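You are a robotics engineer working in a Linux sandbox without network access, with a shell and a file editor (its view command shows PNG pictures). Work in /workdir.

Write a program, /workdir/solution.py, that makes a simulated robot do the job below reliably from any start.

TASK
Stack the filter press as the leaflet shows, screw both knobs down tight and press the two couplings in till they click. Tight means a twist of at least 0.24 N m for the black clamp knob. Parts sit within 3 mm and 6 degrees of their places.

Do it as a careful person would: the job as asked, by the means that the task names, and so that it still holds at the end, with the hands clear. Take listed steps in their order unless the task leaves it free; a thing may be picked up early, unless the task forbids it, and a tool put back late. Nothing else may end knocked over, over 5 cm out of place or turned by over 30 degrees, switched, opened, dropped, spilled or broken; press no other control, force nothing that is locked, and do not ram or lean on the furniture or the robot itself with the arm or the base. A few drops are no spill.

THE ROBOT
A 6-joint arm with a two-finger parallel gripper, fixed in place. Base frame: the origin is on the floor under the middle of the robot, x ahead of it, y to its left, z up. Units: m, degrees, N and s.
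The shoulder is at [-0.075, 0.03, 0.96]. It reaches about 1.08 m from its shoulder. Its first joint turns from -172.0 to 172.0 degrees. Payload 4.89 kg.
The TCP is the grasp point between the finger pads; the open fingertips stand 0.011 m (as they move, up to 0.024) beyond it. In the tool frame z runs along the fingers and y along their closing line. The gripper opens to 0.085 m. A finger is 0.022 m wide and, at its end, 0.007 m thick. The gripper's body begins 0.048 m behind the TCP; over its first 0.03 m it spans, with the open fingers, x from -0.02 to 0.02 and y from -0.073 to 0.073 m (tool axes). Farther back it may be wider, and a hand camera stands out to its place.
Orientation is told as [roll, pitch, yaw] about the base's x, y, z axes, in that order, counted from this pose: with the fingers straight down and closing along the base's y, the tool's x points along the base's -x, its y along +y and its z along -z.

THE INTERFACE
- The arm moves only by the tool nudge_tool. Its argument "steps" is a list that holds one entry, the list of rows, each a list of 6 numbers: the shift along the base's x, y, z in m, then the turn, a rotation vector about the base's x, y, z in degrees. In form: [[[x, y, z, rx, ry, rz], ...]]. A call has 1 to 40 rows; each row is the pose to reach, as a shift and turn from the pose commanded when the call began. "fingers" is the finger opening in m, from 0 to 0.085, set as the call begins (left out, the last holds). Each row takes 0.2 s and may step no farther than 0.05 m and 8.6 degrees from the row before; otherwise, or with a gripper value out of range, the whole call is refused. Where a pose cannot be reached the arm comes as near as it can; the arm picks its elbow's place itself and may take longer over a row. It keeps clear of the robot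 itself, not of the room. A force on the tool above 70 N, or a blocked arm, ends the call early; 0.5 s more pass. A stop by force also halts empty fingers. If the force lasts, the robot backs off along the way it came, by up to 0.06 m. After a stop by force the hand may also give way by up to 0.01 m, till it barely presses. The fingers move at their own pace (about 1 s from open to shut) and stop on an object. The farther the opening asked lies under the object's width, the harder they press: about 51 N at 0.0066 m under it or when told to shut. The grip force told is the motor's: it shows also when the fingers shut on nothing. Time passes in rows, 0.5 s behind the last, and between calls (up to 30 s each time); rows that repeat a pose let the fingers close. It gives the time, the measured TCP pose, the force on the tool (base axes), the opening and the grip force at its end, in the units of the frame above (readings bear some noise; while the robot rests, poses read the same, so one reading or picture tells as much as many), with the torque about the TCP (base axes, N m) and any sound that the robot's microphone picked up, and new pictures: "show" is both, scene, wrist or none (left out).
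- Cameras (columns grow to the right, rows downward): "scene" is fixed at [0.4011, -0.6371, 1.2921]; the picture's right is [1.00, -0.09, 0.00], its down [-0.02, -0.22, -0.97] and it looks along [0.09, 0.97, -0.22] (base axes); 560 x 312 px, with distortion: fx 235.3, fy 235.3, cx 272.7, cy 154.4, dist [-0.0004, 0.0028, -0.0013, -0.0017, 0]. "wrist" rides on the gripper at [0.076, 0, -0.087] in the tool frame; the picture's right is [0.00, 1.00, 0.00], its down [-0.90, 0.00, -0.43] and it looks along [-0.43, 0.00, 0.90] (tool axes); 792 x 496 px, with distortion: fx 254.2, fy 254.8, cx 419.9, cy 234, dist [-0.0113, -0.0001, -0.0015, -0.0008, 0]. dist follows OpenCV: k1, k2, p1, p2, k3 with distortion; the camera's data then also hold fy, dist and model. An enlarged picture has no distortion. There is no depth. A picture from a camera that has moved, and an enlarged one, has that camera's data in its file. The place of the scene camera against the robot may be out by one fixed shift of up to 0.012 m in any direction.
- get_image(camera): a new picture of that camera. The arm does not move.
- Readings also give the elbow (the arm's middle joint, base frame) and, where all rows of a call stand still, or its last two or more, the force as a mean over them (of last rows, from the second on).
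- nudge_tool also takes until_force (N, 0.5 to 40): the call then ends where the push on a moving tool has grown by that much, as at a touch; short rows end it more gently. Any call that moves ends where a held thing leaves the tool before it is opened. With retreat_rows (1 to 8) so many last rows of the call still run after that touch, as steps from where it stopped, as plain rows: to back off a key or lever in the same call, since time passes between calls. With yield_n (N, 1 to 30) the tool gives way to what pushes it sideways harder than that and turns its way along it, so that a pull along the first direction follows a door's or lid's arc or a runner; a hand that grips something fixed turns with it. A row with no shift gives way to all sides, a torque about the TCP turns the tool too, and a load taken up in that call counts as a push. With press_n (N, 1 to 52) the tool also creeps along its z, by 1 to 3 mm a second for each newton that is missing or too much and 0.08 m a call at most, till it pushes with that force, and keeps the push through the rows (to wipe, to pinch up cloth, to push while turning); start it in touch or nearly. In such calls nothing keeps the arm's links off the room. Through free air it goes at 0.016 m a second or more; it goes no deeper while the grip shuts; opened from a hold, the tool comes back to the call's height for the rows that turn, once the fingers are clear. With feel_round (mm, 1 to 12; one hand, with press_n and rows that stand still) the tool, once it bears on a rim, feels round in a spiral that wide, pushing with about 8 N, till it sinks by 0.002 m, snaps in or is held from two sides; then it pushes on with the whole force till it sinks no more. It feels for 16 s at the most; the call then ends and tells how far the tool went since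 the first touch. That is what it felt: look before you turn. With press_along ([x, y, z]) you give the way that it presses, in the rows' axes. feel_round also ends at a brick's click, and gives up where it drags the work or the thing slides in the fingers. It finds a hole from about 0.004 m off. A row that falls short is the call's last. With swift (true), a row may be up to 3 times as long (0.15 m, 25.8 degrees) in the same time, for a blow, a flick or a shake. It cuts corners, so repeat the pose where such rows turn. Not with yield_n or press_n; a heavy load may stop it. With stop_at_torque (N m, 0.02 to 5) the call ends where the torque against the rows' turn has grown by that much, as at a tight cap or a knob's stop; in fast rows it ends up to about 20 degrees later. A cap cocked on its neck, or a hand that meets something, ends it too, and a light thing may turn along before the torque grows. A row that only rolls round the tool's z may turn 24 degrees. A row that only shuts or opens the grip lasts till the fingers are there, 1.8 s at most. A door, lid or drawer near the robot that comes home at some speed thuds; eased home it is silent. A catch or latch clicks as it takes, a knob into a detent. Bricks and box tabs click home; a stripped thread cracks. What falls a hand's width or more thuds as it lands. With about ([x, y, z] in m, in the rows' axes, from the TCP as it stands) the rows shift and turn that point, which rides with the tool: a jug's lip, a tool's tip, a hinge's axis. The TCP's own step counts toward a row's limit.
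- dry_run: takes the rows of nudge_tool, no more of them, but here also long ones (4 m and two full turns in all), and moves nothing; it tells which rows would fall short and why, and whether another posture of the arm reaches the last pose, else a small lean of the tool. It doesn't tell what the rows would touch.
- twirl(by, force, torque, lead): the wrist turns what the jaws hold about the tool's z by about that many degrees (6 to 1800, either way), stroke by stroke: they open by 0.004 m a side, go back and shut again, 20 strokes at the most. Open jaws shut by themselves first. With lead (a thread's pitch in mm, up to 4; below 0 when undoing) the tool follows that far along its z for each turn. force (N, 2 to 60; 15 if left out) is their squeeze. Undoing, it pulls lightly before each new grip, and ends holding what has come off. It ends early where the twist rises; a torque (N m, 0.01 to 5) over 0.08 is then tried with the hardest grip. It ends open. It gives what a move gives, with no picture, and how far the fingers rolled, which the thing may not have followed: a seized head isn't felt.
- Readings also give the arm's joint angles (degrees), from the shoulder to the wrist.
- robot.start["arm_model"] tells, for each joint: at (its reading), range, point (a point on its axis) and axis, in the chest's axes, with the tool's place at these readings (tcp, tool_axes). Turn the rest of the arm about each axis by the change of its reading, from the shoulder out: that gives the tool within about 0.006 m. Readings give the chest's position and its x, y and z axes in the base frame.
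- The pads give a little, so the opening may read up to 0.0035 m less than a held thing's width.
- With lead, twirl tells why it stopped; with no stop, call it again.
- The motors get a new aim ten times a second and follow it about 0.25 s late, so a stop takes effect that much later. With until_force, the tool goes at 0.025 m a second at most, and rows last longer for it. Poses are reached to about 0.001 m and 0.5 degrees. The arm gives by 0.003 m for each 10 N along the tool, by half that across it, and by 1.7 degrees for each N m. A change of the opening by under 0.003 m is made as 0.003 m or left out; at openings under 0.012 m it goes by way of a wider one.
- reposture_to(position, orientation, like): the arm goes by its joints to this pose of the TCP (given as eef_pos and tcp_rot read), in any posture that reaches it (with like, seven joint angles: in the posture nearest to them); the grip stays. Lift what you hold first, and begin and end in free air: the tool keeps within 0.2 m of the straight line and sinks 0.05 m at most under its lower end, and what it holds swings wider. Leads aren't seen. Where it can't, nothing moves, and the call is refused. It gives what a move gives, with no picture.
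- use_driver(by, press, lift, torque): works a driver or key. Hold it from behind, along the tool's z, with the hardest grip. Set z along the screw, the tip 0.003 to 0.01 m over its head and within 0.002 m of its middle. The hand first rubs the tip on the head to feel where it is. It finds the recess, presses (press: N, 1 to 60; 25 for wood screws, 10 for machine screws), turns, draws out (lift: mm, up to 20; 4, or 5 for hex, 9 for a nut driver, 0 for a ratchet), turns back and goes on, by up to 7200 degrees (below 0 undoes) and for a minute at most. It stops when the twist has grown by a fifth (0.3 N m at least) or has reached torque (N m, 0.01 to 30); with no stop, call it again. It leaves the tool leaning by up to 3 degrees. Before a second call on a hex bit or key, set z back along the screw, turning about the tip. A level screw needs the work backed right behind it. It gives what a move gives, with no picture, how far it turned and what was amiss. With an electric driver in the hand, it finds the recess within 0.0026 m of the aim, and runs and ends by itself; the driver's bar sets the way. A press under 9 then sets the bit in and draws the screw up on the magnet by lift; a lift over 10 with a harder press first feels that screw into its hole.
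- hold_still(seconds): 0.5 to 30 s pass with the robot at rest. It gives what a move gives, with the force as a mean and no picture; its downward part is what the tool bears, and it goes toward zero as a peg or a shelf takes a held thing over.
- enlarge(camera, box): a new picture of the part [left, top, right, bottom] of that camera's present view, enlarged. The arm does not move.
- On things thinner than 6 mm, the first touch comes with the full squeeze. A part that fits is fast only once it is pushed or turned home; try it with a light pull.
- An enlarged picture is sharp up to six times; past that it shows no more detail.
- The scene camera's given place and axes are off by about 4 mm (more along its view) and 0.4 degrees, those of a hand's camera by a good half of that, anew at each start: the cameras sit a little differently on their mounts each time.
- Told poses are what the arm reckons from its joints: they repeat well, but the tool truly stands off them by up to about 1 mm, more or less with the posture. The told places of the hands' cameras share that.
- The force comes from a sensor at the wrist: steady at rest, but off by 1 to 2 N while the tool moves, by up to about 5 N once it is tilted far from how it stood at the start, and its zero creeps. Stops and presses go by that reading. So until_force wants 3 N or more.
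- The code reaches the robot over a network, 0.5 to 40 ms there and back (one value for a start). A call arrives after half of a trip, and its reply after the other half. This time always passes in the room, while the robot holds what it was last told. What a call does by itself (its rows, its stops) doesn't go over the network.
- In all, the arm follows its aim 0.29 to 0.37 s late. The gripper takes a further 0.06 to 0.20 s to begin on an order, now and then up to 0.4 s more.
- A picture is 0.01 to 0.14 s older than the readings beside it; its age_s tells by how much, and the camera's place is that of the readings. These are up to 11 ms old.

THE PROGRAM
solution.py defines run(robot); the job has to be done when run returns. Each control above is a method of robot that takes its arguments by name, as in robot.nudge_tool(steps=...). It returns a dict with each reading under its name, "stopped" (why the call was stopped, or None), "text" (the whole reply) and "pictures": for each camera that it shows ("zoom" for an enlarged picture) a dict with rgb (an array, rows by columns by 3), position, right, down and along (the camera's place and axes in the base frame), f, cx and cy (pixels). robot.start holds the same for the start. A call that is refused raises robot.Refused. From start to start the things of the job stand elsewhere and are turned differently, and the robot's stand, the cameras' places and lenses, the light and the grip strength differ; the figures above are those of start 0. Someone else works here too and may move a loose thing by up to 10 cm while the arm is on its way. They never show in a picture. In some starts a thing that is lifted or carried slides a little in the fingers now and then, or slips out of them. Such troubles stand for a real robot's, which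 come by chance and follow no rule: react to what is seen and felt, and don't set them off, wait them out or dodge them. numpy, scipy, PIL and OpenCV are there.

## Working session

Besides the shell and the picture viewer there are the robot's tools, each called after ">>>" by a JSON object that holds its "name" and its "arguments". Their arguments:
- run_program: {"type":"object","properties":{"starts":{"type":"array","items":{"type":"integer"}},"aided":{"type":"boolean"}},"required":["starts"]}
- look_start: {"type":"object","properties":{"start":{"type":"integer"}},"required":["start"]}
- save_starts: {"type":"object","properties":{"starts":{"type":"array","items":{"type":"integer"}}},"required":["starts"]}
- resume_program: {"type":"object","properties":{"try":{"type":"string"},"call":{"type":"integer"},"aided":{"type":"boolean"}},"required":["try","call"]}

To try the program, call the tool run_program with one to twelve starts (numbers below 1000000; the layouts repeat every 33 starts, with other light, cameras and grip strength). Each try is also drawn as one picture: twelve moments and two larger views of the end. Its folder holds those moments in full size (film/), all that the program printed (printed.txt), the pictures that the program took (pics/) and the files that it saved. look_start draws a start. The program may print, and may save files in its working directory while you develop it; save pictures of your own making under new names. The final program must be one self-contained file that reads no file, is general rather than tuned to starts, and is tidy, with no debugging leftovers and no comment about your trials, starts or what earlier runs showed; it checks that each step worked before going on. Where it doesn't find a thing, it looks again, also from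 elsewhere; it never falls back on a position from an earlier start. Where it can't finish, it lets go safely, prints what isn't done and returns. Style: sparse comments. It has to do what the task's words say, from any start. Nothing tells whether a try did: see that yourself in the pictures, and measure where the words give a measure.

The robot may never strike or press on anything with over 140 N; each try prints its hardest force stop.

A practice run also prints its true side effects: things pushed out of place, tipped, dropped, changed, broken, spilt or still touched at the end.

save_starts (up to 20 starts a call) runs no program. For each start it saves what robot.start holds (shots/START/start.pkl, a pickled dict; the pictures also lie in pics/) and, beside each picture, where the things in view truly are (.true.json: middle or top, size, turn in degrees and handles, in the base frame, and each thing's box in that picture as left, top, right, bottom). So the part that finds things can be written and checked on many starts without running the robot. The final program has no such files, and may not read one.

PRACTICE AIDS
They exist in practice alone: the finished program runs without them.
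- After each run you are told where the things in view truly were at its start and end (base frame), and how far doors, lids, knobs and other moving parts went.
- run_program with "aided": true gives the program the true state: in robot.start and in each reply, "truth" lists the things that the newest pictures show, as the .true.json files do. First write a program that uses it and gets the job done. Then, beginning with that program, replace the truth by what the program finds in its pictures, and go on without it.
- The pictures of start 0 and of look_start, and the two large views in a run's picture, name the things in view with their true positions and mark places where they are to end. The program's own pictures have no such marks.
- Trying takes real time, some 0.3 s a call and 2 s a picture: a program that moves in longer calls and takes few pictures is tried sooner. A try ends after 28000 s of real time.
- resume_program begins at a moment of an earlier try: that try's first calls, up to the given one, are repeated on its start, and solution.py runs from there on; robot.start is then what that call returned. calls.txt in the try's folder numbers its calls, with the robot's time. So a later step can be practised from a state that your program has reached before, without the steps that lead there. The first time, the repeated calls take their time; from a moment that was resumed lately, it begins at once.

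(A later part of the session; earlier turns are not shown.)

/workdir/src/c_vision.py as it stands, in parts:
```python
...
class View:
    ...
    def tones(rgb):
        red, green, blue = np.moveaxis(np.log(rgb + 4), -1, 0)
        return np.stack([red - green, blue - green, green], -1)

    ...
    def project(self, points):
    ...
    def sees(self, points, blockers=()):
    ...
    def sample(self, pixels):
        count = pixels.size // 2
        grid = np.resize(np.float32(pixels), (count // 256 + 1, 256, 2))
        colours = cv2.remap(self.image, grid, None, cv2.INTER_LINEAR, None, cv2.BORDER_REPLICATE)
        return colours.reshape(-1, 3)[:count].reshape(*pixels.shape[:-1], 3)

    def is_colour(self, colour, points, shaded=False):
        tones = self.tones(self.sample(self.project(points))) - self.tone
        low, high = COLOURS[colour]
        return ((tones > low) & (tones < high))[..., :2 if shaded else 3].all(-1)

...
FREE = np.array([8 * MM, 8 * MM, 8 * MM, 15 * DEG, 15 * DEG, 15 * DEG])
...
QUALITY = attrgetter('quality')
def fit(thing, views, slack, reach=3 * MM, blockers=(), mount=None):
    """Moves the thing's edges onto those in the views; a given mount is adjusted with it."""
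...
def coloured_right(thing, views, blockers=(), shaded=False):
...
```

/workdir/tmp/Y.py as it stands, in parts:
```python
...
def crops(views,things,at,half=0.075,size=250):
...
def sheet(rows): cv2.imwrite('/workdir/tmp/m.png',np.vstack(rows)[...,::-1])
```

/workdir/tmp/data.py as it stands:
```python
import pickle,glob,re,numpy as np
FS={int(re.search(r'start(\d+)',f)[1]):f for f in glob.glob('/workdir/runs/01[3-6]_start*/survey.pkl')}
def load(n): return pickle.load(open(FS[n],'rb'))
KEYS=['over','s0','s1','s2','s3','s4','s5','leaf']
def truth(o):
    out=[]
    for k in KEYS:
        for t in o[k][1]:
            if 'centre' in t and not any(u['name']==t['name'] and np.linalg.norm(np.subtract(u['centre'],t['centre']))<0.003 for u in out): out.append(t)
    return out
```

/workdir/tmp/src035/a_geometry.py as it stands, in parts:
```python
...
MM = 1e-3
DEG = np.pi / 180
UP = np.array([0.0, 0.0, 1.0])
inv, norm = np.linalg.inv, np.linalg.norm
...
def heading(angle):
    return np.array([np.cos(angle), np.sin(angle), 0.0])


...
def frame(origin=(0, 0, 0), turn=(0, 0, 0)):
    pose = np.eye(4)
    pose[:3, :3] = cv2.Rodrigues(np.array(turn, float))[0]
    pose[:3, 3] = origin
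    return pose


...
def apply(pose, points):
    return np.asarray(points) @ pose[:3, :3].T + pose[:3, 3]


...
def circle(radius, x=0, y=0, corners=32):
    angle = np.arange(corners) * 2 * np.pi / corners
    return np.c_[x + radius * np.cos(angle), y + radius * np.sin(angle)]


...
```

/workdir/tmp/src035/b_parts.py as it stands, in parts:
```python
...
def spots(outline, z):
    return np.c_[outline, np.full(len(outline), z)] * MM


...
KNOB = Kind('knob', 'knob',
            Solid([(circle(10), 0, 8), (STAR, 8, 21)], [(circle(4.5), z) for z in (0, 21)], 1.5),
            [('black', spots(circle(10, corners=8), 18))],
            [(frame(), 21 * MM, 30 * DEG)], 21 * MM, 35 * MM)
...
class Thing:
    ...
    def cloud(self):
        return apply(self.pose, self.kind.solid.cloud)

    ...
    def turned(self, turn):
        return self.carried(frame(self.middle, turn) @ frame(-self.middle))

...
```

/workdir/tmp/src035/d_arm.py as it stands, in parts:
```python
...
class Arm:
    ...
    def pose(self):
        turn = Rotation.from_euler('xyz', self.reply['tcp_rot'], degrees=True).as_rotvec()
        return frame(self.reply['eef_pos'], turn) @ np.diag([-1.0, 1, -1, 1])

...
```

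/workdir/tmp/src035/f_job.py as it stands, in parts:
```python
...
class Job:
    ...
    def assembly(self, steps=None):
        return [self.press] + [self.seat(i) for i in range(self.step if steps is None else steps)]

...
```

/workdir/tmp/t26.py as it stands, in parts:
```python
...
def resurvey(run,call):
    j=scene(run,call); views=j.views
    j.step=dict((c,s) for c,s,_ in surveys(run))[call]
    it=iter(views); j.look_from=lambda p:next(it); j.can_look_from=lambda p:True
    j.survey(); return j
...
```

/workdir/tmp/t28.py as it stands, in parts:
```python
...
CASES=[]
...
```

```bash
cd /workdir; cat tmp/t28.py; echo ------; cat tmp/Y.py; echo -----; cat tmp/H.py; echo -----; cat tmp/t26.py; echo ----; cat tmp/dbg.py; echo ----; cat ib.sh rb.sh; ls; ls runs 2>/dev/null | tail -5
```

```text
from Y import *
CASES=[]
for n in (17,19,2,8,12,23,24,25):
    run=f'035_start{n}'; S=surveys(run)
    c=[(call,u) for call,s,us in S for u in us if u['name']=='black clamp knob' and u['centre'][2]<0.88]
    CASES.append((run,[x[0] for x in c],c[-1][1] if c else None))
if __name__=='__main__':
    rows=[]
    for run,calls,u in CASES:
        print(run,calls,u and (u['centre'],u['tilt']))
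        if u: rows.append(crops(scene(run,calls[-1]).views,[],np.array(u['centre']),0.04,160))
    sheet(rows)
------
import sys,os,re,ast; sys.path.insert(0,'/workdir/tmp')
from H import *
def surveys(run):
    """all surveys of a run: call, step, unknown truths"""
    out=[]; L=open(f'/workdir/runs/{run}/log.txt').read().split('\n')
    for i,l in enumerate(L):
        m=re.match(r'#(\d+) t\d+ s(\d+) survey',l)
        if m:
            u=[]; k=i+1
            while L[k].strip().startswith('UNKNOWN'): u.append(ast.literal_eval(L[k].strip()[8:])); k+=1
            out.append((int(m[1]),int(m[2]),u))
    return out
def scene(run,call):
    st=sorted(glob.glob(f'/workdir/runs/{run}/state*.pkl')); before=[f for f in st if int(f[-8:-4])<call]
    j=state(before[-1] if before else st[0]); j.placed=None
    names=sorted((f[:-4] for f in os.listdir(f'/workdir/runs/{run}/pics') if f.endswith('wrist.png')),key=lambda s:int(s.split('_')[0]))
    z=[json.load(open(f'/workdir/runs/{run}/pics/{n}.json'))['position'][2] for n in names]
    ends=[i for i in range(12,len(z)) if min(z[i-5:i+1])>1.13 and (i+1==len(z) or z[i+1]<1.13 or False)]
    groups=[]; i=12
    while i+6<=len(z):
        if min(z[i:i+6])>1.13 and np.ptp(z[i:i+6])<0.04: groups.append(names[i:i+6]); i+=6
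        else: i+=1
    calls=[c for c,_,_ in surveys(run)]; assert len(calls)==len(groups),(len(calls),len(groups))
    names=groups[calls.index(call)]
    j.views=[pview(run,n,j.arm.mount) for n in names]; j.names=names; j.held=None
    return j
OFF=1
def crops(views,things,at,half=0.075,size=250):
    out=[]
    for v in views:
        c=v.project(at); r=half*v.focal[0]/norm(at-v.eye); s=size/(2*r)
        M=np.array([[s,0,size/2-s*c[0]],[0,s,size/2-s*c[1]]])
        im=cv2.warpAffine(v.image,M,(size,size),flags=cv2.INTER_CUBIC).clip(0,255).astype(np.uint8)
        for t in things:
            P=apply(t.pose,t.kind.solid.edges(apply(inv(t.pose),v.eye))[0]); P=P[v.sees(P)]
            for u in v.project(P)*s+M[:,2]: cv2.circle(im,tuple(np.round(u*16).astype(int).tolist()),10,(255,0,255),-1,cv2.LINE_AA,4)
        out.append(im)
    return np.hstack(out)
def sheet(rows): cv2.imwrite('/workdir/tmp/m.png',np.vstack(rows)[...,::-1])
-----
import sys; sys.path.insert(0,'/workdir/tmp')
from S import *
K={k.name:k for k in RECIPE+[PRESS,LEAFLET]}
def held(f):
    pic,pose,op,mount,name,before,after,truth=pickle.load(open(f,'rb'))
    return View(pic,pose,op,mount),Thing(K[name],before),Thing(K[name],after),truth
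def meas(f):
    pic,pose,op,mount,name,guess,bl,truth,im,told,focal,centre,dist=pickle.load(open(f,'rb'))
    z=View(pic,pose,op,mount); w=copy(z); w.image=np.float32(im); w.told=told; w.focal=focal; w.centre=centre; w.distortion=dist; w.size=np.array(im.shape[1::-1]); w.remount(mount); w.tone=w.bench_tone()
    return z,w,Thing(K[name],guess),[Thing(K[a],b) for a,b in bl],truth
def show(ims,cols=3,w=520):
    ims=[cv2.resize(i,(w,int(w*.626)),interpolation=cv2.INTER_AREA) for i in ims]
    while len(ims)%cols: ims.append(ims[0]*0)
    cv2.imwrite('/workdir/tmp/m.png',np.vstack([np.hstack(ims[i:i+cols]) for i in range(0,len(ims),cols)])[...,::-1])
def meas2(f):
    pic,pose,op,mount,name,guess,bl,truth,im,told,focal,centre,dist=pickle.load(open(f,'rb'))
    z=View(pic,pose,op,mount); w=copy(z); w.image=np.float32(im); w.focal=focal; w.centre=centre; w.distortion=dist; w.size=np.array(im.shape[1::-1]); w.tone=w.bench_tone()
    return z,w,Thing(K[name],guess),[Thing(K[a],b) for a,b in bl],truth
class R: pass
def state(f):
    d=pickle.load(open(f,'rb')); un=lambda t:t and Thing(K[t[0]],t[1],t[2]); r=R()
    T=d['aim']; rot=Rotation.from_matrix(T[:3,:3]@np.diag([-1.,1,-1])).as_euler('xyz',degrees=True)
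    r.start=dict(d['start'],eef_pos=T[:3,3],tcp_rot=rot,opening=0.085,pictures={'wrist':dict(right=[1,0,0],down=[0,1,0],along=[0,0,1],position=[0,0,0])})
    j=Job(r); j.floor=d['floor']; j.arm.mount=d['mount']; j.step=d['step']; j.press=un(d['press']); j.held=un(d['held']); j.leaflets=[un(t) for t in d['leaflets']]; j.loose=[un(t) for t in d['loose']]
    g=j.ground=Ground(np.zeros(3),0); g.low,g.floor,h,*r=d['ground']; g.heights=np.float32(h)[:699,:699]; g.racks=r[0] if r else g.racks; return j
import json
from PIL import Image
def pic(run,name):
    d=json.load(open(f'/workdir/runs/{run}/pics/{name}.json')); d['rgb']=np.array(Image.open(f'/workdir/runs/{run}/pics/{name}.png').convert('RGB')); return d
TOLD=frame((0.076,0,-0.087))@frame(turn=Rotation.from_matrix(np.c_[[0,1,0],[-0.9026,0,-0.4304],[-0.4304,0,0.9026]]).as_rotvec())
def pview(run,name,mount,opening=0.085):
    d=pic(run,name); return View(d,toldof(d)@inv(TOLD),opening,mount)
-----
from Y import *
def resurvey(run,call):
    j=scene(run,call); views=j.views
    j.step=dict((c,s) for c,s,_ in surveys(run))[call]
    it=iter(views); j.look_from=lambda p:next(it); j.can_look_from=lambda p:True
    j.survey(); return j
if __name__=='__main__':
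  for run in sys.argv[1:]:
    for call,step,unknown in surveys(run):
        t0=time.time(); j=resurvey(run,call); t1=time.time(); m=j.missing(); s=j.find_strays(); out=[]
        for t in s:
            g=j.grasp_for(t); out.append(f'{t.kind.name} q{t.quality:.2f} tilt {t.tilt/DEG:.0f} {t.middle.round(3)} grasp '+(f'{g.cost:.1f} w{g.width*1e3:.0f} lean {np.degrees(np.arccos(-g.pose[2,2])):.0f}' if g else 'NONE'))
        print(run[-7:],call,step,[k.name for k in m],out,[(u['name'][:9],u['tilt']) for u in unknown],'t%.0f+%.0f'%(t1-t0,time.time()-t1),flush=True)
----


# ======== practice logging (not part of the final file)
import pickle, time, os, traceback, sys
np.set_printoptions(precision=2, suppress=True, linewidth=200)
NAMES={'blue drain plate':BLUE,'yellow spacer frame':YELLOW,'white filter pad':WHITE_PAD,'black filter pad':BLACK_PAD,'brown filter pad':BROWN_PAD,'steel head plate':HEAD,'white sleeve':SLEEVE,'black clamp knob':KNOB,'red inlet coupling':RED,'green outlet coupling':GREEN}
LOG=open('log.txt','w'); SAVE=True; VERBOSE=False
def log(*a): print(*a,file=LOG,flush=True)
class Spy:
    def __init__(s,robot): s.r=robot; s.start=robot.start; s.Refused=robot.Refused; s.n=0; s.truth=[]; s.recent=[]; s.seen=[]; s.surveyed=[]; s.t=0; s.pic=None; s.job=None
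    def __getattr__(s,name):
        def call(**kw):
            r=getattr(s.r,name)(**kw); s.n+=1; s.t=r.get('t',s.t)
            if r.get('truth'):
                s.truth=r['truth']; s.recent=(s.recent+[s.truth])[-6:]; s.seen=list({(u['name'],tuple(u['centre'])):{k:v for k,v in u.items() if k in('name','centre','size','yaw','turn','tilt')} for T in s.recent for u in T if u['name'] in NAMES and 'centre' in u}.values())
            if name in('get_image','enlarge'): s.pic=(s.n,next(iter(r['pictures'].values())))
            heard=[l for l in r['text'].split('\n') if 'heard' in l]
            if r.get('stopped') or heard or VERBOSE and 'eef_pos' in r or name=='twirl' or 'out of reach' in r['text']:
                log(f'      #{s.n} {name} stop={str(r.get("stopped"))[:70]} {heard} p={r["eef_pos"]} F={r["ft_force"]} open={r["opening"]}', [l for l in r['text'].split('\n') if 'roll' in l or 'turn' in l] if name=='twirl' else '')
            return r
        return call
def terr(job,t):
    c=[(norm(np.array(u['centre'])-t.middle),u) for u in job.robot.truth if NAMES.get(u['name']) is t.kind and 'centre' in u]
    if not c: return ''
    u=min(c,key=lambda x:x[0])[1]; return f"err {(t.middle-u['centre'])*1e3}"
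def wrapm(name,after=None):
    f=getattr(Job,name)
    def g(self,*a,**k):
        before=dict(held=self.held,press=self.press,t0=time.process_time())
        r=f(self,*a,**k)
        log(f'#{self.robot.n} t{self.robot.t:.0f} s{self.step} {name}', after(self,r,before,*a) if after else '')
        return r
    setattr(Job,name,g)
def missing(j):
    known=j.loose+j.assembly()[1:]; j.robot.surveyed=j.robot.seen
    return ''.join(f"\n   UNKNOWN {u}" for u in j.robot.seen if not any(t.kind is NAMES[u['name']] and norm(t.middle-u['centre'])<0.005 for t in known))
def delta(a,b): return f'd={(b[:3,3]-a[:3,3])*1e3} r={turn_between(a,b)/DEG}'
wrapm('calibrate',lambda j,r,b:f'floor {j.floor:.4f} mount {j.arm.mount[:3,3]*1e3}')
wrapm('survey',lambda j,r,b:f'cpu {time.process_time()-b["t0"]:.0f} leaflets {[round(float(l.quality),2) for l in j.leaflets]} loose {len(j.loose)}/{len(RECIPE)-j.step} '+' '.join(f'{t.kind.name[:3]}{t.quality:.2f}' for t in j.loose)+missing(j))
wrapm('pick_up',lambda j,r,b,t:f'{t.kind.name} direct={r} opening={j.arm.opening} F={j.arm.reply["grasp_force"]} lean={np.degrees(np.arccos(-j.arm.aim[2,2])):.0f} askew={t.askew/DEG:.0f}')
wrapm('lower',lambda j,r,b,g,*_:f'short {r*1e3:.1f} F={j.arm.force} {delta(g,j.arm.pose)}')
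for m in ('put_down','insert','tighten','retighten'): wrapm(m)
for m in ('click_in','plug_in','set_on_thread'): wrapm(m,lambda j,r,*_:r)
wrapm('sight',lambda j,r,b,seat:(f'q{r.quality:.2f} off {(r.middle-seat.middle)*1e3} '+terr(j,r) if r else 'NONE')+' seat '+terr(j,seat))
wrapm('bear_down',lambda j,r,b,u,f,d:f'{f} push {j.arm.force-u}')
_strays=Job.find_strays
def find_strays(j):
    m=j.missing(); t0=time.process_time(); checkpoint(j)
    if m: pickle.dump(dict(views=[(v.image.astype(np.float16),v.tool,v.opening,v.focal,v.centre,v.distortion) for v in j.views],mount=j.arm.mount,missing=[k.name for k in m],truth=j.robot.surveyed),open(f'stray{j.robot.n:04d}.pkl','wb')); checkpoint(j)
    r=_strays(j)
    if m or r: log(f'#{j.robot.n} STRAYS missing {[k.name for k in m]} cpu {time.process_time()-t0:.0f}',[f'{t.kind.name} q{t.quality:.2f} tilt {t.tilt/DEG:.0f} at {t.middle*1e3} '+min((f"err {(t.middle-u['centre'])*1e3} true tilt {u['tilt']}" for u in j.robot.surveyed if NAMES[u['name']] is t.kind and norm(t.middle-u['centre'])<0.02),default='FALSE') for t in r])
    return r
Job.find_strays=find_strays
def held_after(j,r,b):
    if SAVE: pickle.dump((j.robot.pic[1],j.arm.pose,j.arm.opening,j.arm.mount,j.held.kind.name,b['held'].pose,j.held.pose,j.robot.truth),open(f'held{j.robot.n:04d}.pkl','wb'))
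    return f'{j.held.kind.name} q{j.held.quality:.2f} {delta(b["held"].pose,j.held.pose)} '+terr(j,j.held.carried(j.arm.pose))
wrapm('measure_held',held_after)
_measure=Job.measure
def measure(self,thing,view,slack,blockers,reach=3*MM):
    r=_measure(self,thing,view,slack,blockers,reach)
    if r is None or SAVE>1: pickle.dump((self.robot.pic[1],self.arm.pose,self.arm.opening,self.arm.mount,thing.kind.name,thing.pose,[(b.kind.name,b.pose) for b in blockers],self.robot.truth,view.image.astype(np.uint8),None,view.focal,view.centre,view.distortion),open(f'meas{self.robot.n:04d}.pkl','wb'))
    log(f'#{self.robot.n}   measure {thing.kind.name}', 'NONE' if r is None else f'q{r.quality:.2f} {delta(thing.pose,r.pose)} '+terr(self,r))
    return r
Job.measure=measure
KINDS={k.name:k for k in RECIPE+[PRESS,LEAFLET]}
def pack(t): return t and (t.kind.name,t.pose,t.quality)
def unpack(t): return t and Thing(KINDS[t[0]],t[1],t[2])
def checkpoint(j):
    g=j.ground
    if not g: return
    pickle.dump(dict(floor=j.floor,mount=j.arm.mount,aim=j.arm.aim,step=j.step,press=pack(j.press),leaflets=[pack(t) for t in j.leaflets],loose=[pack(t) for t in j.loose],held=pack(j.held),ground=(g.low,g.floor,g.heights.astype(np.float16),g.racks),placed=pack(j.placed),n=j.robot.n,bounds=j.bounds.ground.heights.astype(np.float16),start={k:j.robot.start[k] for k in ('arm_model','chest position')}),open(f'state{j.robot.n:04d}.pkl','wb'))
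def hook(name):
    f=getattr(Job,name)
    def g(self,*a):
        checkpoint(self); log(f'--- #{self.robot.n} {name} {self.step} {RECIPE[self.step].name}')
        try: return f(self,*a)
        except Trouble as e: log('TROUBLE',e); raise
    setattr(Job,name,g)
hook('fit_next'); hook('take_stock')
RESUME=None
def resume(spy,f,first):
    d=pickle.load(open(f,'rb')); real=spy.start; spy.start=dict(real,**d['start'],pictures={'wrist':dict(right=[1,0,0],down=[0,1,0],along=[0,0,1],position=[0,0,0])})
    j=Job(spy); spy.n=d['n']; j.floor=d['floor']; j.arm.mount=d['mount']; j.arm.aim=d['aim']; j.step=d['step']; j.press=unpack(d['press']); j.held=unpack(d['held'])
    j.leaflets=[unpack(t) for t in d['leaflets']]; j.loose=[unpack(t) for t in d['loose']]; g=j.ground=Ground(np.zeros(3),0); g.low,g.floor,h,*r=d['ground']; g.heights=np.float32(h)[:699,:699]; g.racks=r[0] if r else g.racks; j.placed=unpack(d.get('placed'))
    w=Ground(np.zeros(3),j.floor); w.low=g.low; w.heights=np.float32(d['bounds']) if 'bounds' in d else w.heights+0.03; j.bounds=Room(w,[j.press])
    first(j)
def onward(j):
    f=j.take_stock
    def skip(): j.take_stock=f
    j.take_stock=skip; j.work(); j.withdraw()
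def stock(j): j.work(); j.withdraw()
_run=run
def run(robot):
    spy=Spy(robot); t=time.time()
    try: resume(spy,*RESUME) if RESUME else _run(spy)
    except BaseException: log(traceback.format_exc()); print(traceback.format_exc()[-600:])
    log('end',spy.n,spy.t,time.time()-t)
----
#!/bin/bash
# ib.sh "{start:(from,p),None:default}" : practice build with injected drops
cd /workdir; (cat tmp/dbg.py tmp/inj.py; python3 -c "
import pickle
m=$1
print('MODES=',{(None if n is None else tuple(pickle.load(open(f'shots/{n}/start.pkl','rb'))['eef_pos'])):v for n,v in m.items()})") > tmp/xx.py; ./build.sh tmp/xx.py
#!/bin/bash
# rb.sh run call [first=assemble]: build for resume_program
cd /workdir; (cat tmp/dbg.py; printf "RESUME=('/workdir/runs/$1/state%04d.pkl',%s)\n" $((10#$2)) "${3:-onward}"; cat ${4:-/dev/null}) > tmp/xx.py; ./build.sh tmp/xx.py
build.sh
ib.sh
lib0.py
pics
rb.sh
runs
shots
solution.py
src
start0
tmp
035_start22
035_start23
035_start24
035_start25
035_start8
```

```bash
cd /workdir; export OMP_NUM_THREADS=1; cat tmp/S.py; cat tmp/inj.py; cat > tmp/t29.py <<'E'
from t28 import *
import pickle
out=[]
for run,calls,u in CASES:
    if not u: continue
    from t26 import resurvey
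    j=resurvey(run,calls[-1]); out.append((run,j,u))
    print(run,u)
rows=[crops(j.views,[],np.array(u['centre']),0.03,250) for run,j,u in out]
sheet(rows[:5])
E
cd tmp; python3 t29.py
```

```text
import glob,sys,time,pickle
exec(compile(''.join(open(f).read() for f in sorted(glob.glob('/workdir/src/*.py'))),'SRC','exec'))
from data import *
np.set_printoptions(precision=4,suppress=True,linewidth=170)
NAMES={'blue drain plate':BLUE,'yellow spacer frame':YELLOW,'white filter pad':WHITE_PAD,'black filter pad':BLACK_PAD,'brown filter pad':BROWN_PAD,'steel head plate':HEAD,'white sleeve':SLEEVE,'black clamp knob':KNOB,'red inlet coupling':RED,'green outlet coupling':GREEN}
def toolof(p,rot):
    T=frame(p); T[:3,:3]=Rotation.from_euler('xyz',rot,degrees=True).as_matrix()@np.diag([-1.,1,-1]); return T
def toldof(p): return frame(p['position'],Rotation.from_matrix(np.c_[p['right'],p['down'],p['along']]).as_rotvec())
def viewof(o,k,m=frame()): T=toolof(o[k][2],o[k][3]); return View(o[k][0],T,0.085,inv(T)@toldof(o[k][0])@m)
def overlay(view,things,scale=2,im=None):
    im=cv2.resize(view.image,None,fx=scale,fy=scale,interpolation=cv2.INTER_CUBIC).clip(0,255).astype(np.uint8)
    for t in things:
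        P=apply(t.pose,t.kind.solid.edges(apply(inv(t.pose),view.eye))[0]); P=P[view.sees(P)]
        for u in (view.project(P)+.5)*scale-.5: cv2.circle(im,tuple(np.round(u*16).astype(int).tolist()),10,(255,0,255),-1,cv2.LINE_AA,4)
    return im
MOUNTS=pickle.load(open('/workdir/tmp/mounts.pkl','rb'))
def cview(o,k,n): return viewof(o,k,MOUNTS[n])
# practice: lets go of parts on purpose, to exercise the recovery
def arm_injection(FROM,P):
    rng=np.random.default_rng(); st=dict(left=None,done=set(),job=None)
    _fetch=Job.fetch
    def fetch(j,kind):
        st['left']=None; _fetch(j,kind); st['job']=j
        if j.step>=FROM and j.step not in st['done'] and rng.random()<P: st['left']=int(rng.integers(0,26)); st['done'].add(j.step)
    Job.fetch=fetch
    def follow(arm,stations):
        poses=[]
        for a,b in zip([arm.aim]+stations,stations):
            if not np.allclose(a,b): poses+=arm.sweep(a,b)+[b]
        if st['left'] is not None and st['job'].held:
            if st['left']<len(poses):
                n=st['left']; st['left']=None
                arm.send(poses[:n] or [arm.aim]); j=st['job']; t=j.held.carried(arm.pose)
                log(f'#{j.robot.n} INJECT {t.kind.name} at press frame {apply(inv(j.press.pose),t.middle)*1e3}')
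                arm.send(poses[n:n+3],fingers=min(arm.opening+0.012,0.085)); raise Trouble('injected drop')
            st['left']-=len(poses)
        arm.send(poses or [arm.aim])
    Arm.follow=follow
_run2=run
def run(robot):
    mode=MODES.get(tuple(robot.start['eef_pos']),MODES.get(None))
    if mode: arm_injection(*mode)
    _run2(robot)
035_start17 {'name': 'black clamp knob', 'centre': [0.496, -0.581, 0.758], 'size': [0.036, 0.036, 0.021], 'yaw': -55.0, 'tilt': 152}
035_start19 {'name': 'black clamp knob', 'centre': [0.655, -0.413, 0.75], 'size': [0.036, 0.036, 0.021], 'yaw': -93.0, 'tilt': 180}
035_start2 {'name': 'black clamp knob', 'centre': [0.763, 0.262, 0.75], 'size': [0.036, 0.036, 0.021], 'yaw': -92.0, 'tilt': 180}
035_start8 {'name': 'black clamp knob', 'centre': [0.819, 0.271, 0.758], 'size': [0.036, 0.036, 0.021], 'yaw': 13.0, 'tilt': 90}
035_start12 {'name': 'black clamp knob', 'centre': [0.847, 0.283, 0.75], 'size': [0.036, 0.036, 0.021], 'yaw': -94.0, 'tilt': 180}
035_start23 {'name': 'black clamp knob', 'centre': [0.685, 0.41, 0.758], 'size': [0.036, 0.036, 0.021], 'yaw': 79.0, 'tilt': 90}
035_start24 {'name': 'black clamp knob', 'centre': [0.799, 0.099, 0.755], 'size': [0.036, 0.036, 0.021], 'yaw': 49.0, 'tilt': 164}
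035_start25 {'name': 'black clamp knob', 'centre': [0.778, 0.45, 0.754], 'size': [0.036, 0.036, 0.021], 'yaw': -128.0, 'tilt': 42}
```

View /workdir/tmp/m.png

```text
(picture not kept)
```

```bash
cd /workdir/tmp; export OMP_NUM_THREADS=1; cat > t29.py <<'E'
from t28 import *
from t26 import resurvey
out=[];rows=[]
for run,calls,u in CASES:
    j=resurvey(run,calls[-1]); c=np.array(u['centre']); known=j.assembly()+j.leaflets+j.loose
    g=Thing(KNOB,frame(c-KNOB.height/2*UP))
    fits=[fit(fit(g.turned(y*DEG*UP).turned(u['tilt']*DEG*heading(w*45*DEG)),j.views,FREE,4*MM,known),j.views,FREE,2*MM,known) for w in range(8) for y in (0,15)]
    t=max(fits,key=QUALITY)
    pts=apply(t.pose,KNOB.probes[0][1]); votes=[v.is_colour('black',pts,True)[v.sees(pts,known)] for v in j.views]
    print(run,u['tilt'],'q%.2f tilt %.0f'%(t.quality,t.tilt/DEG),((t.middle-c)*1e3).round(1),'col',coloured_right(t,j.views,known,True),[f'{v.sum()}/{len(v)}' for v in votes],'low %.1f'%((t.cloud[:,2].min()-j.floor)*1e3),[ (k.kind.name[:4],round(float(k.quality),2)) for k in j.loose if k.kind is KNOB])
    rows.append(crops(j.views,[t],c,0.03,190))
sheet(rows)
E
python3 t29.py
```

```text
035_start17 152 q0.74 tilt 154 [-1.   0.8 -0. ] col False ['4/8', '0/0', '2/3', '0/0', '3/6', '3/8'] low 1.2 []
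035_start19 180 q0.71 tilt 179 [ 0.3 -1.   0.1] col True ['5/8', '5/8', '0/0', '0/0', '0/0', '4/8'] low -0.5 []
035_start2 180 q0.75 tilt 177 [-0.8 -0.2  2.2] col False ['2/8', '4/8', '4/8', '1/8', '5/8', '0/0'] low 1.4 []
035_start8 90 q0.79 tilt 89 [1.6 0.5 1. ] col True ['0/0', '7/8', '8/8', '5/8', '8/8', '3/8'] low 2.2 []
035_start12 180 q0.79 tilt 179 [-0.2 -0.2  0.5] col False ['2/8', '0/0', '1/8', '0/0', '4/8', '3/8'] low 0.0 []
035_start23 90 q0.80 tilt 90 [-0.9 -0.5  0.5] col False ['0/0', '2/8', '1/8', '0/5', '2/8', '8/8'] low 1.3 []
035_start24 164 q0.90 tilt 164 [-0.3  1.7 -0.4] col False ['0/0', '3/8', '0/0', '0/0', '0/0', '5/8'] low 0.2 []
035_start25 42 q0.73 tilt 42 [ 0.7  0.6 -0.1] col True ['0/0', '1/1', '8/8', '0/0', '8/8', '8/8'] low 0.7 []
```

View /workdir/tmp/m.png

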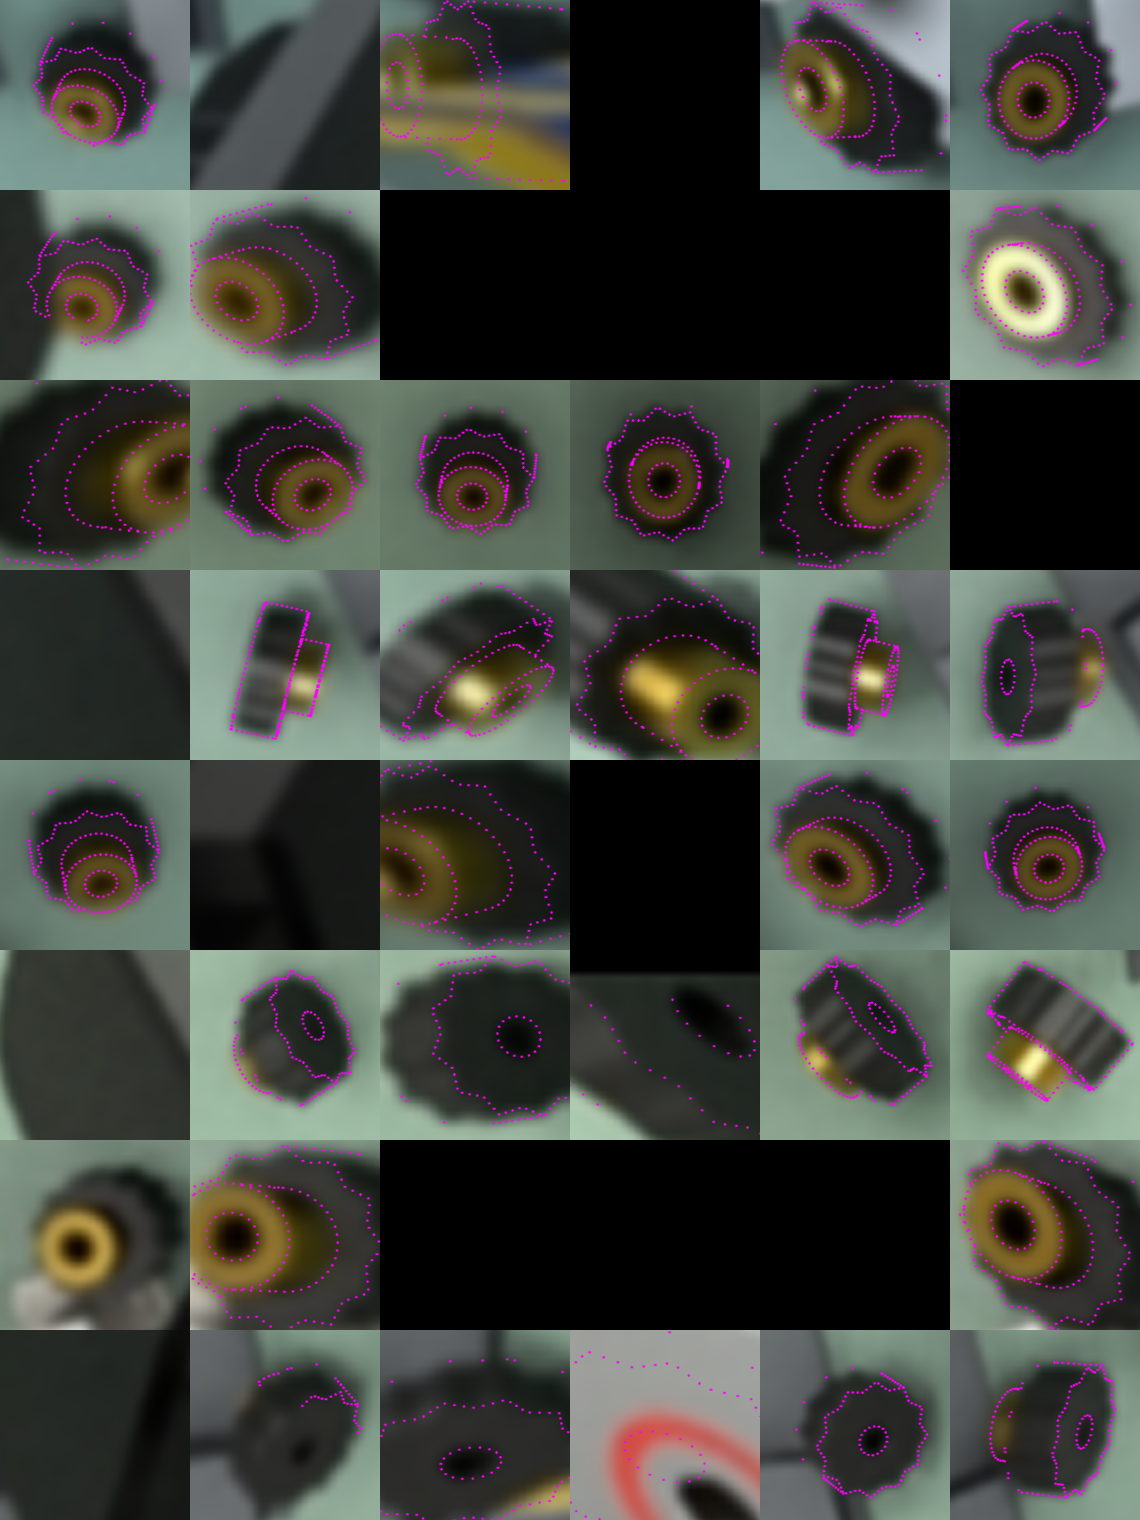

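```bash
cd /workdir/tmp; export OMP_NUM_THREADS=1; cat > t30.py <<'E'
from t28 import *
from t26 import resurvey
np.set_printoptions(precision=2)
for run,calls,u in CASES:
    j=resurvey(run,calls[-1]); c=np.array(u['centre']); known=j.assembly()+j.leaflets+j.loose
    g=Thing(KNOB,frame(c-KNOB.height/2*UP))
    fits=[fit(fit(g.turned(y*DEG*UP).turned(u['tilt']*DEG*heading(w*45*DEG)),j.views,FREE,4*MM,known),j.views,FREE,2*MM,known) for w in range(8) for y in (0,15)]
    t=max(fits,key=QUALITY); print(run,u['tilt'])
    for nm,P in (('star',spots(circle(13,corners=8),15)),('boss',spots(circle(7.5,corners=8),1))):
        pts=apply(t.pose,P)
        for v in j.views:
            s=v.sees(pts,known)
            if s.sum()>4:
                T=v.tones(v.sample(v.project(pts[s])))-v.tone
                print('   ',nm,'facing %.2f'%((v.eye-t.middle)@t.pose[:3,2]/norm(v.eye-t.middle)),np.percentile(T,25,0),np.percentile(T,75,0))
E
python3 t30.py | head -90
```

```text
035_start17 152
    star facing -0.76 [ 0.1  -0.52 -1.58] [ 0.32  0.04 -1.21]
    star facing -0.59 [ 0.15 -0.44 -1.38] [ 0.23  0.07 -1.09]
    star facing -0.94 [ 0.16 -0.44 -1.25] [ 0.33  0.07 -0.96]
    boss facing -0.76 [ 0.32 -0.69 -0.6 ] [ 0.36 -0.57 -0.5 ]
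    boss facing -0.32 [ 0.24 -0.66 -0.49] [ 0.25 -0.44 -0.48]
    boss facing -0.59 [ 0.3  -0.67 -0.46] [ 0.35 -0.56 -0.19]
    boss facing -0.94 [ 0.38 -0.79 -0.54] [ 0.38 -0.78 -0.49]
035_start19 180
    star facing -0.82 [ 0.08 -0.42 -1.19] [ 0.3   0.03 -1.02]
    star facing -0.68 [ 0.05 -0.2  -1.47] [ 0.2   0.01 -1.01]
    star facing -0.91 [ 0.15 -0.13 -0.76] [0.17 0.05 0.  ]
    boss facing -0.82 [ 0.31 -0.69 -0.74] [ 0.36 -0.5  -0.56]
    boss facing -0.68 [ 0.28 -0.69 -0.69] [ 0.34 -0.46 -0.55]
    boss facing -0.91 [ 0.14 -0.21  0.3 ] [ 0.15 -0.11  0.35]
035_start2 180
    star facing -0.65 [ 0.04 -0.23 -1.73] [ 0.22  0.   -1.36]
    star facing -0.78 [ 0.08 -0.57 -1.79] [ 0.3  -0.02 -1.52]
    star facing -0.85 [ 0.08 -0.43 -1.56] [ 0.26 -0.01 -1.25]
    star facing -0.99 [ 0.15 -0.48 -1.43] [ 0.3   0.03 -1.2 ]
    star facing -0.83 [ 0.13 -0.61 -1.4 ] [ 0.34  0.04 -1.  ]
    boss facing -0.65 [ 0.28 -0.75 -0.75] [ 0.33 -0.59 -0.56]
    boss facing -0.78 [ 0.31 -0.69 -0.79] [ 0.33 -0.64 -0.71]
    boss facing -0.85 [ 0.31 -0.68 -0.83] [ 0.33 -0.61 -0.76]
    boss facing -0.99 [ 0.35 -0.8  -0.79] [ 0.35 -0.7  -0.72]
    boss facing -0.83 [ 0.35 -0.83 -0.45] [ 0.37 -0.75 -0.41]
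035_start8 90
    star facing -0.02 [ 0.12  0.03 -1.41] [ 0.15  0.06 -0.68]
    star facing -0.30 [ 0.13 -0.1  -1.66] [ 0.17  0.05 -0.77]
    star facing -0.54 [ 0.13 -0.36 -1.35] [ 0.21  0.07 -0.6 ]
    star facing -0.15 [ 0.15  0.04 -1.33] [ 0.16  0.07 -0.86]
    star facing 0.40 [ 0.   -0.   -1.53] [ 0.14  0.06 -1.28]
    boss facing -0.02 [ 0.15 -0.28 -0.63] [ 0.18 -0.22 -0.1 ]
    boss facing -0.30 [ 0.14 -0.44 -0.75] [ 0.19 -0.35 -0.42]
    boss facing -0.54 [ 0.21 -0.8  -0.52] [ 0.27 -0.74 -0.38]
    boss facing -0.15 [ 0.15 -0.4  -0.81] [ 0.2  -0.29 -0.57]
    boss facing 0.40 [ 0.21 -0.42 -1.1 ] [ 0.25 -0.1  -0.66]
035_start12 180
    star facing -0.74 [ 0.05 -0.38 -1.57] [ 0.29 -0.   -1.24]
    star facing -0.56 [ 0.03 -0.37 -1.67] [ 0.2   0.   -1.33]
    star facing -0.80 [ 0.12 -0.27 -1.26] [ 0.27  0.05 -0.92]
    star facing -0.92 [ 0.12 -0.54 -1.37] [ 0.32  0.05 -0.85]
    boss facing -0.74 [ 0.31 -0.68 -0.71] [ 0.36 -0.54 -0.6 ]
    boss facing -0.56 [ 0.31 -0.76 -0.61] [ 0.34 -0.59 -0.5 ]
    boss facing -0.80 [ 0.36 -0.73 -0.42] [ 0.37 -0.68 -0.39]
    boss facing -0.92 [ 0.35 -0.72 -0.65] [ 0.36 -0.71 -0.6 ]
035_start23 90
    star facing 0.53 [ 0.   -0.02 -1.54] [ 0.11  0.05 -1.24]
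    star facing 0.75 [ 0.02 -0.   -1.61] [ 0.12  0.05 -1.31]
    star facing 0.71 [ 0.02  0.01 -1.39] [ 0.1   0.04 -1.24]
    star facing 0.35 [ 0.04  0.02 -1.33] [ 0.14  0.06 -1.13]
    star facing -0.08 [ 0.13  0.06 -1.26] [ 0.16  0.07 -0.9 ]
    boss facing 0.53 [ 0.13 -0.17 -1.12] [ 0.16  0.06 -0.77]
    boss facing 0.75 [ 0.06  0.02 -1.53] [ 0.14  0.06 -1.13]
    boss facing 0.71 [ 0.08  0.02 -1.23] [ 0.14  0.05 -1.04]
    boss facing 0.35 [ 0.22 -0.51 -0.88] [ 0.26 -0.34 -0.58]
    boss facing -0.08 [ 0.16 -0.48 -0.74] [ 0.19 -0.34 -0.39]
035_start24 164
    star facing -0.68 [ 0.08 -0.17 -1.38] [ 0.23  0.03 -0.88]
    star facing -0.77 [ 0.08 -0.21 -1.32] [ 0.25  0.05 -1.05]
    boss facing -0.68 [ 0.33 -0.68 -0.36] [ 0.34 -0.63 -0.31]
    boss facing -0.77 [ 0.36 -0.82 -0.35] [ 0.37 -0.76 -0.31]
035_start25 42
    star facing 0.73 [ 0.12  0.02 -1.47] [ 0.17  0.06 -1.39]
    star facing 0.82 [ 0.15  0.05 -1.29] [ 0.16  0.06 -1.22]
    star facing 0.40 [ 0.09  0.03 -1.55] [ 0.13  0.06 -1.39]
    boss facing 0.73 [ 0.07  0.03 -1.56] [ 0.14  0.06 -1.37]
    boss facing 0.82 [ 0.13  0.05 -1.31] [ 0.16  0.07 -1.24]
    boss facing 0.40 [ 0.16 -0.45 -1.44] [ 0.28 -0.12 -1.14]
```

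```bash
cd /workdir; ls tmp/*.py | tr '\n' ' '; cat tmp/ed.py; ls runs | tr '\n' ' ' | tail -c 1500; du -sh runs; df -h . | tail -1
```

```text
tmp/H.py tmp/S.py tmp/Y.py tmp/anchors.py tmp/arm.py tmp/cal.py tmp/cal2.py tmp/cal3.py tmp/cmp.py tmp/col.py tmp/core.py tmp/data.py tmp/dbg.py tmp/e1.py tmp/e2.py tmp/ed.py tmp/f_job_v1.py tmp/hand.py tmp/inj.py tmp/kin.py tmp/leaf.py tmp/leaf2.py tmp/leaffit.py tmp/meas.py tmp/mont.py tmp/mt.py tmp/stat.py tmp/stat2.py tmp/survey_solution.py tmp/sv.py tmp/t1.py tmp/t10.py tmp/t11.py tmp/t12.py tmp/t13.py tmp/t14.py tmp/t15.py tmp/t16.py tmp/t17.py tmp/t2.py tmp/t20.py tmp/t21.py tmp/t22.py tmp/t23.py tmp/t24.py tmp/t25.py tmp/t26.py tmp/t27.py tmp/t28.py tmp/t29.py tmp/t3.py tmp/t30.py tmp/t4.py tmp/t5.py tmp/t6.py tmp/t7.py tmp/t8.py tmp/t9.py tmp/topmap.py tmp/v.py tmp/x.py tmp/x1.py tmp/xx.py def sub(f,a,b,n=1):
    s=open(f).read(); assert s.count(a)>=1,(f,a); assert n==0 or s.count(a)==n,(f,a,s.count(a)); open(f,'w').write(s.replace(a,b))
def between(f,a,b,new):
    s=open(f).read(); i=s.index(a); j=s.index(b,i+1) if b else len(s); open(f,'w').write(s[:i]+new+s[j:])
002_start1 004_start2 005_start2 006_start2 007_start2 008_start2 009_start2 010_start2 011_start2 012_start2 013_start11 013_start17 014_start0 014_start1 014_start10 014_start2 014_start3 014_start4 014_start5 014_start6 014_start7 014_start8 014_start9 015_start12 015_start13 015_start14 015_start15 015_start16 015_start18 015_start19 015_start20 015_start21 015_start22 016_start23 016_start24 016_start25 016_start26 016_start27 016_start28 016_start29 016_start30 016_start31 016_start32 017_start0 018_start16 019_start2 020_start2 020_start23 020_start3 020_start4 021_start2 022_start2 022_start26 022_start8 023_start2 024_start2 025_start2 026_start2 027_start2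 028_start0 028_start1 028_start10 028_start11 028_start14 028_start26 028_start3 028_start4 028_start5 028_start6 028_start7 028_start9 029_start5 030_start5 031_start11 032_start11 033_start11 034_start11 034_start13 034_start15 034_start17 034_start18 034_start19 034_start20 034_start27 034_start3 034_start32 034_start5 034_start7 035_start12 035_start16 035_start17 035_start18 035_start19 035_start2 035_start21 035_start22 035_start23 035_start24 035_start25 035_start8 9.8G	runs
/dev/vda        252G   12G   70G  14% /
```

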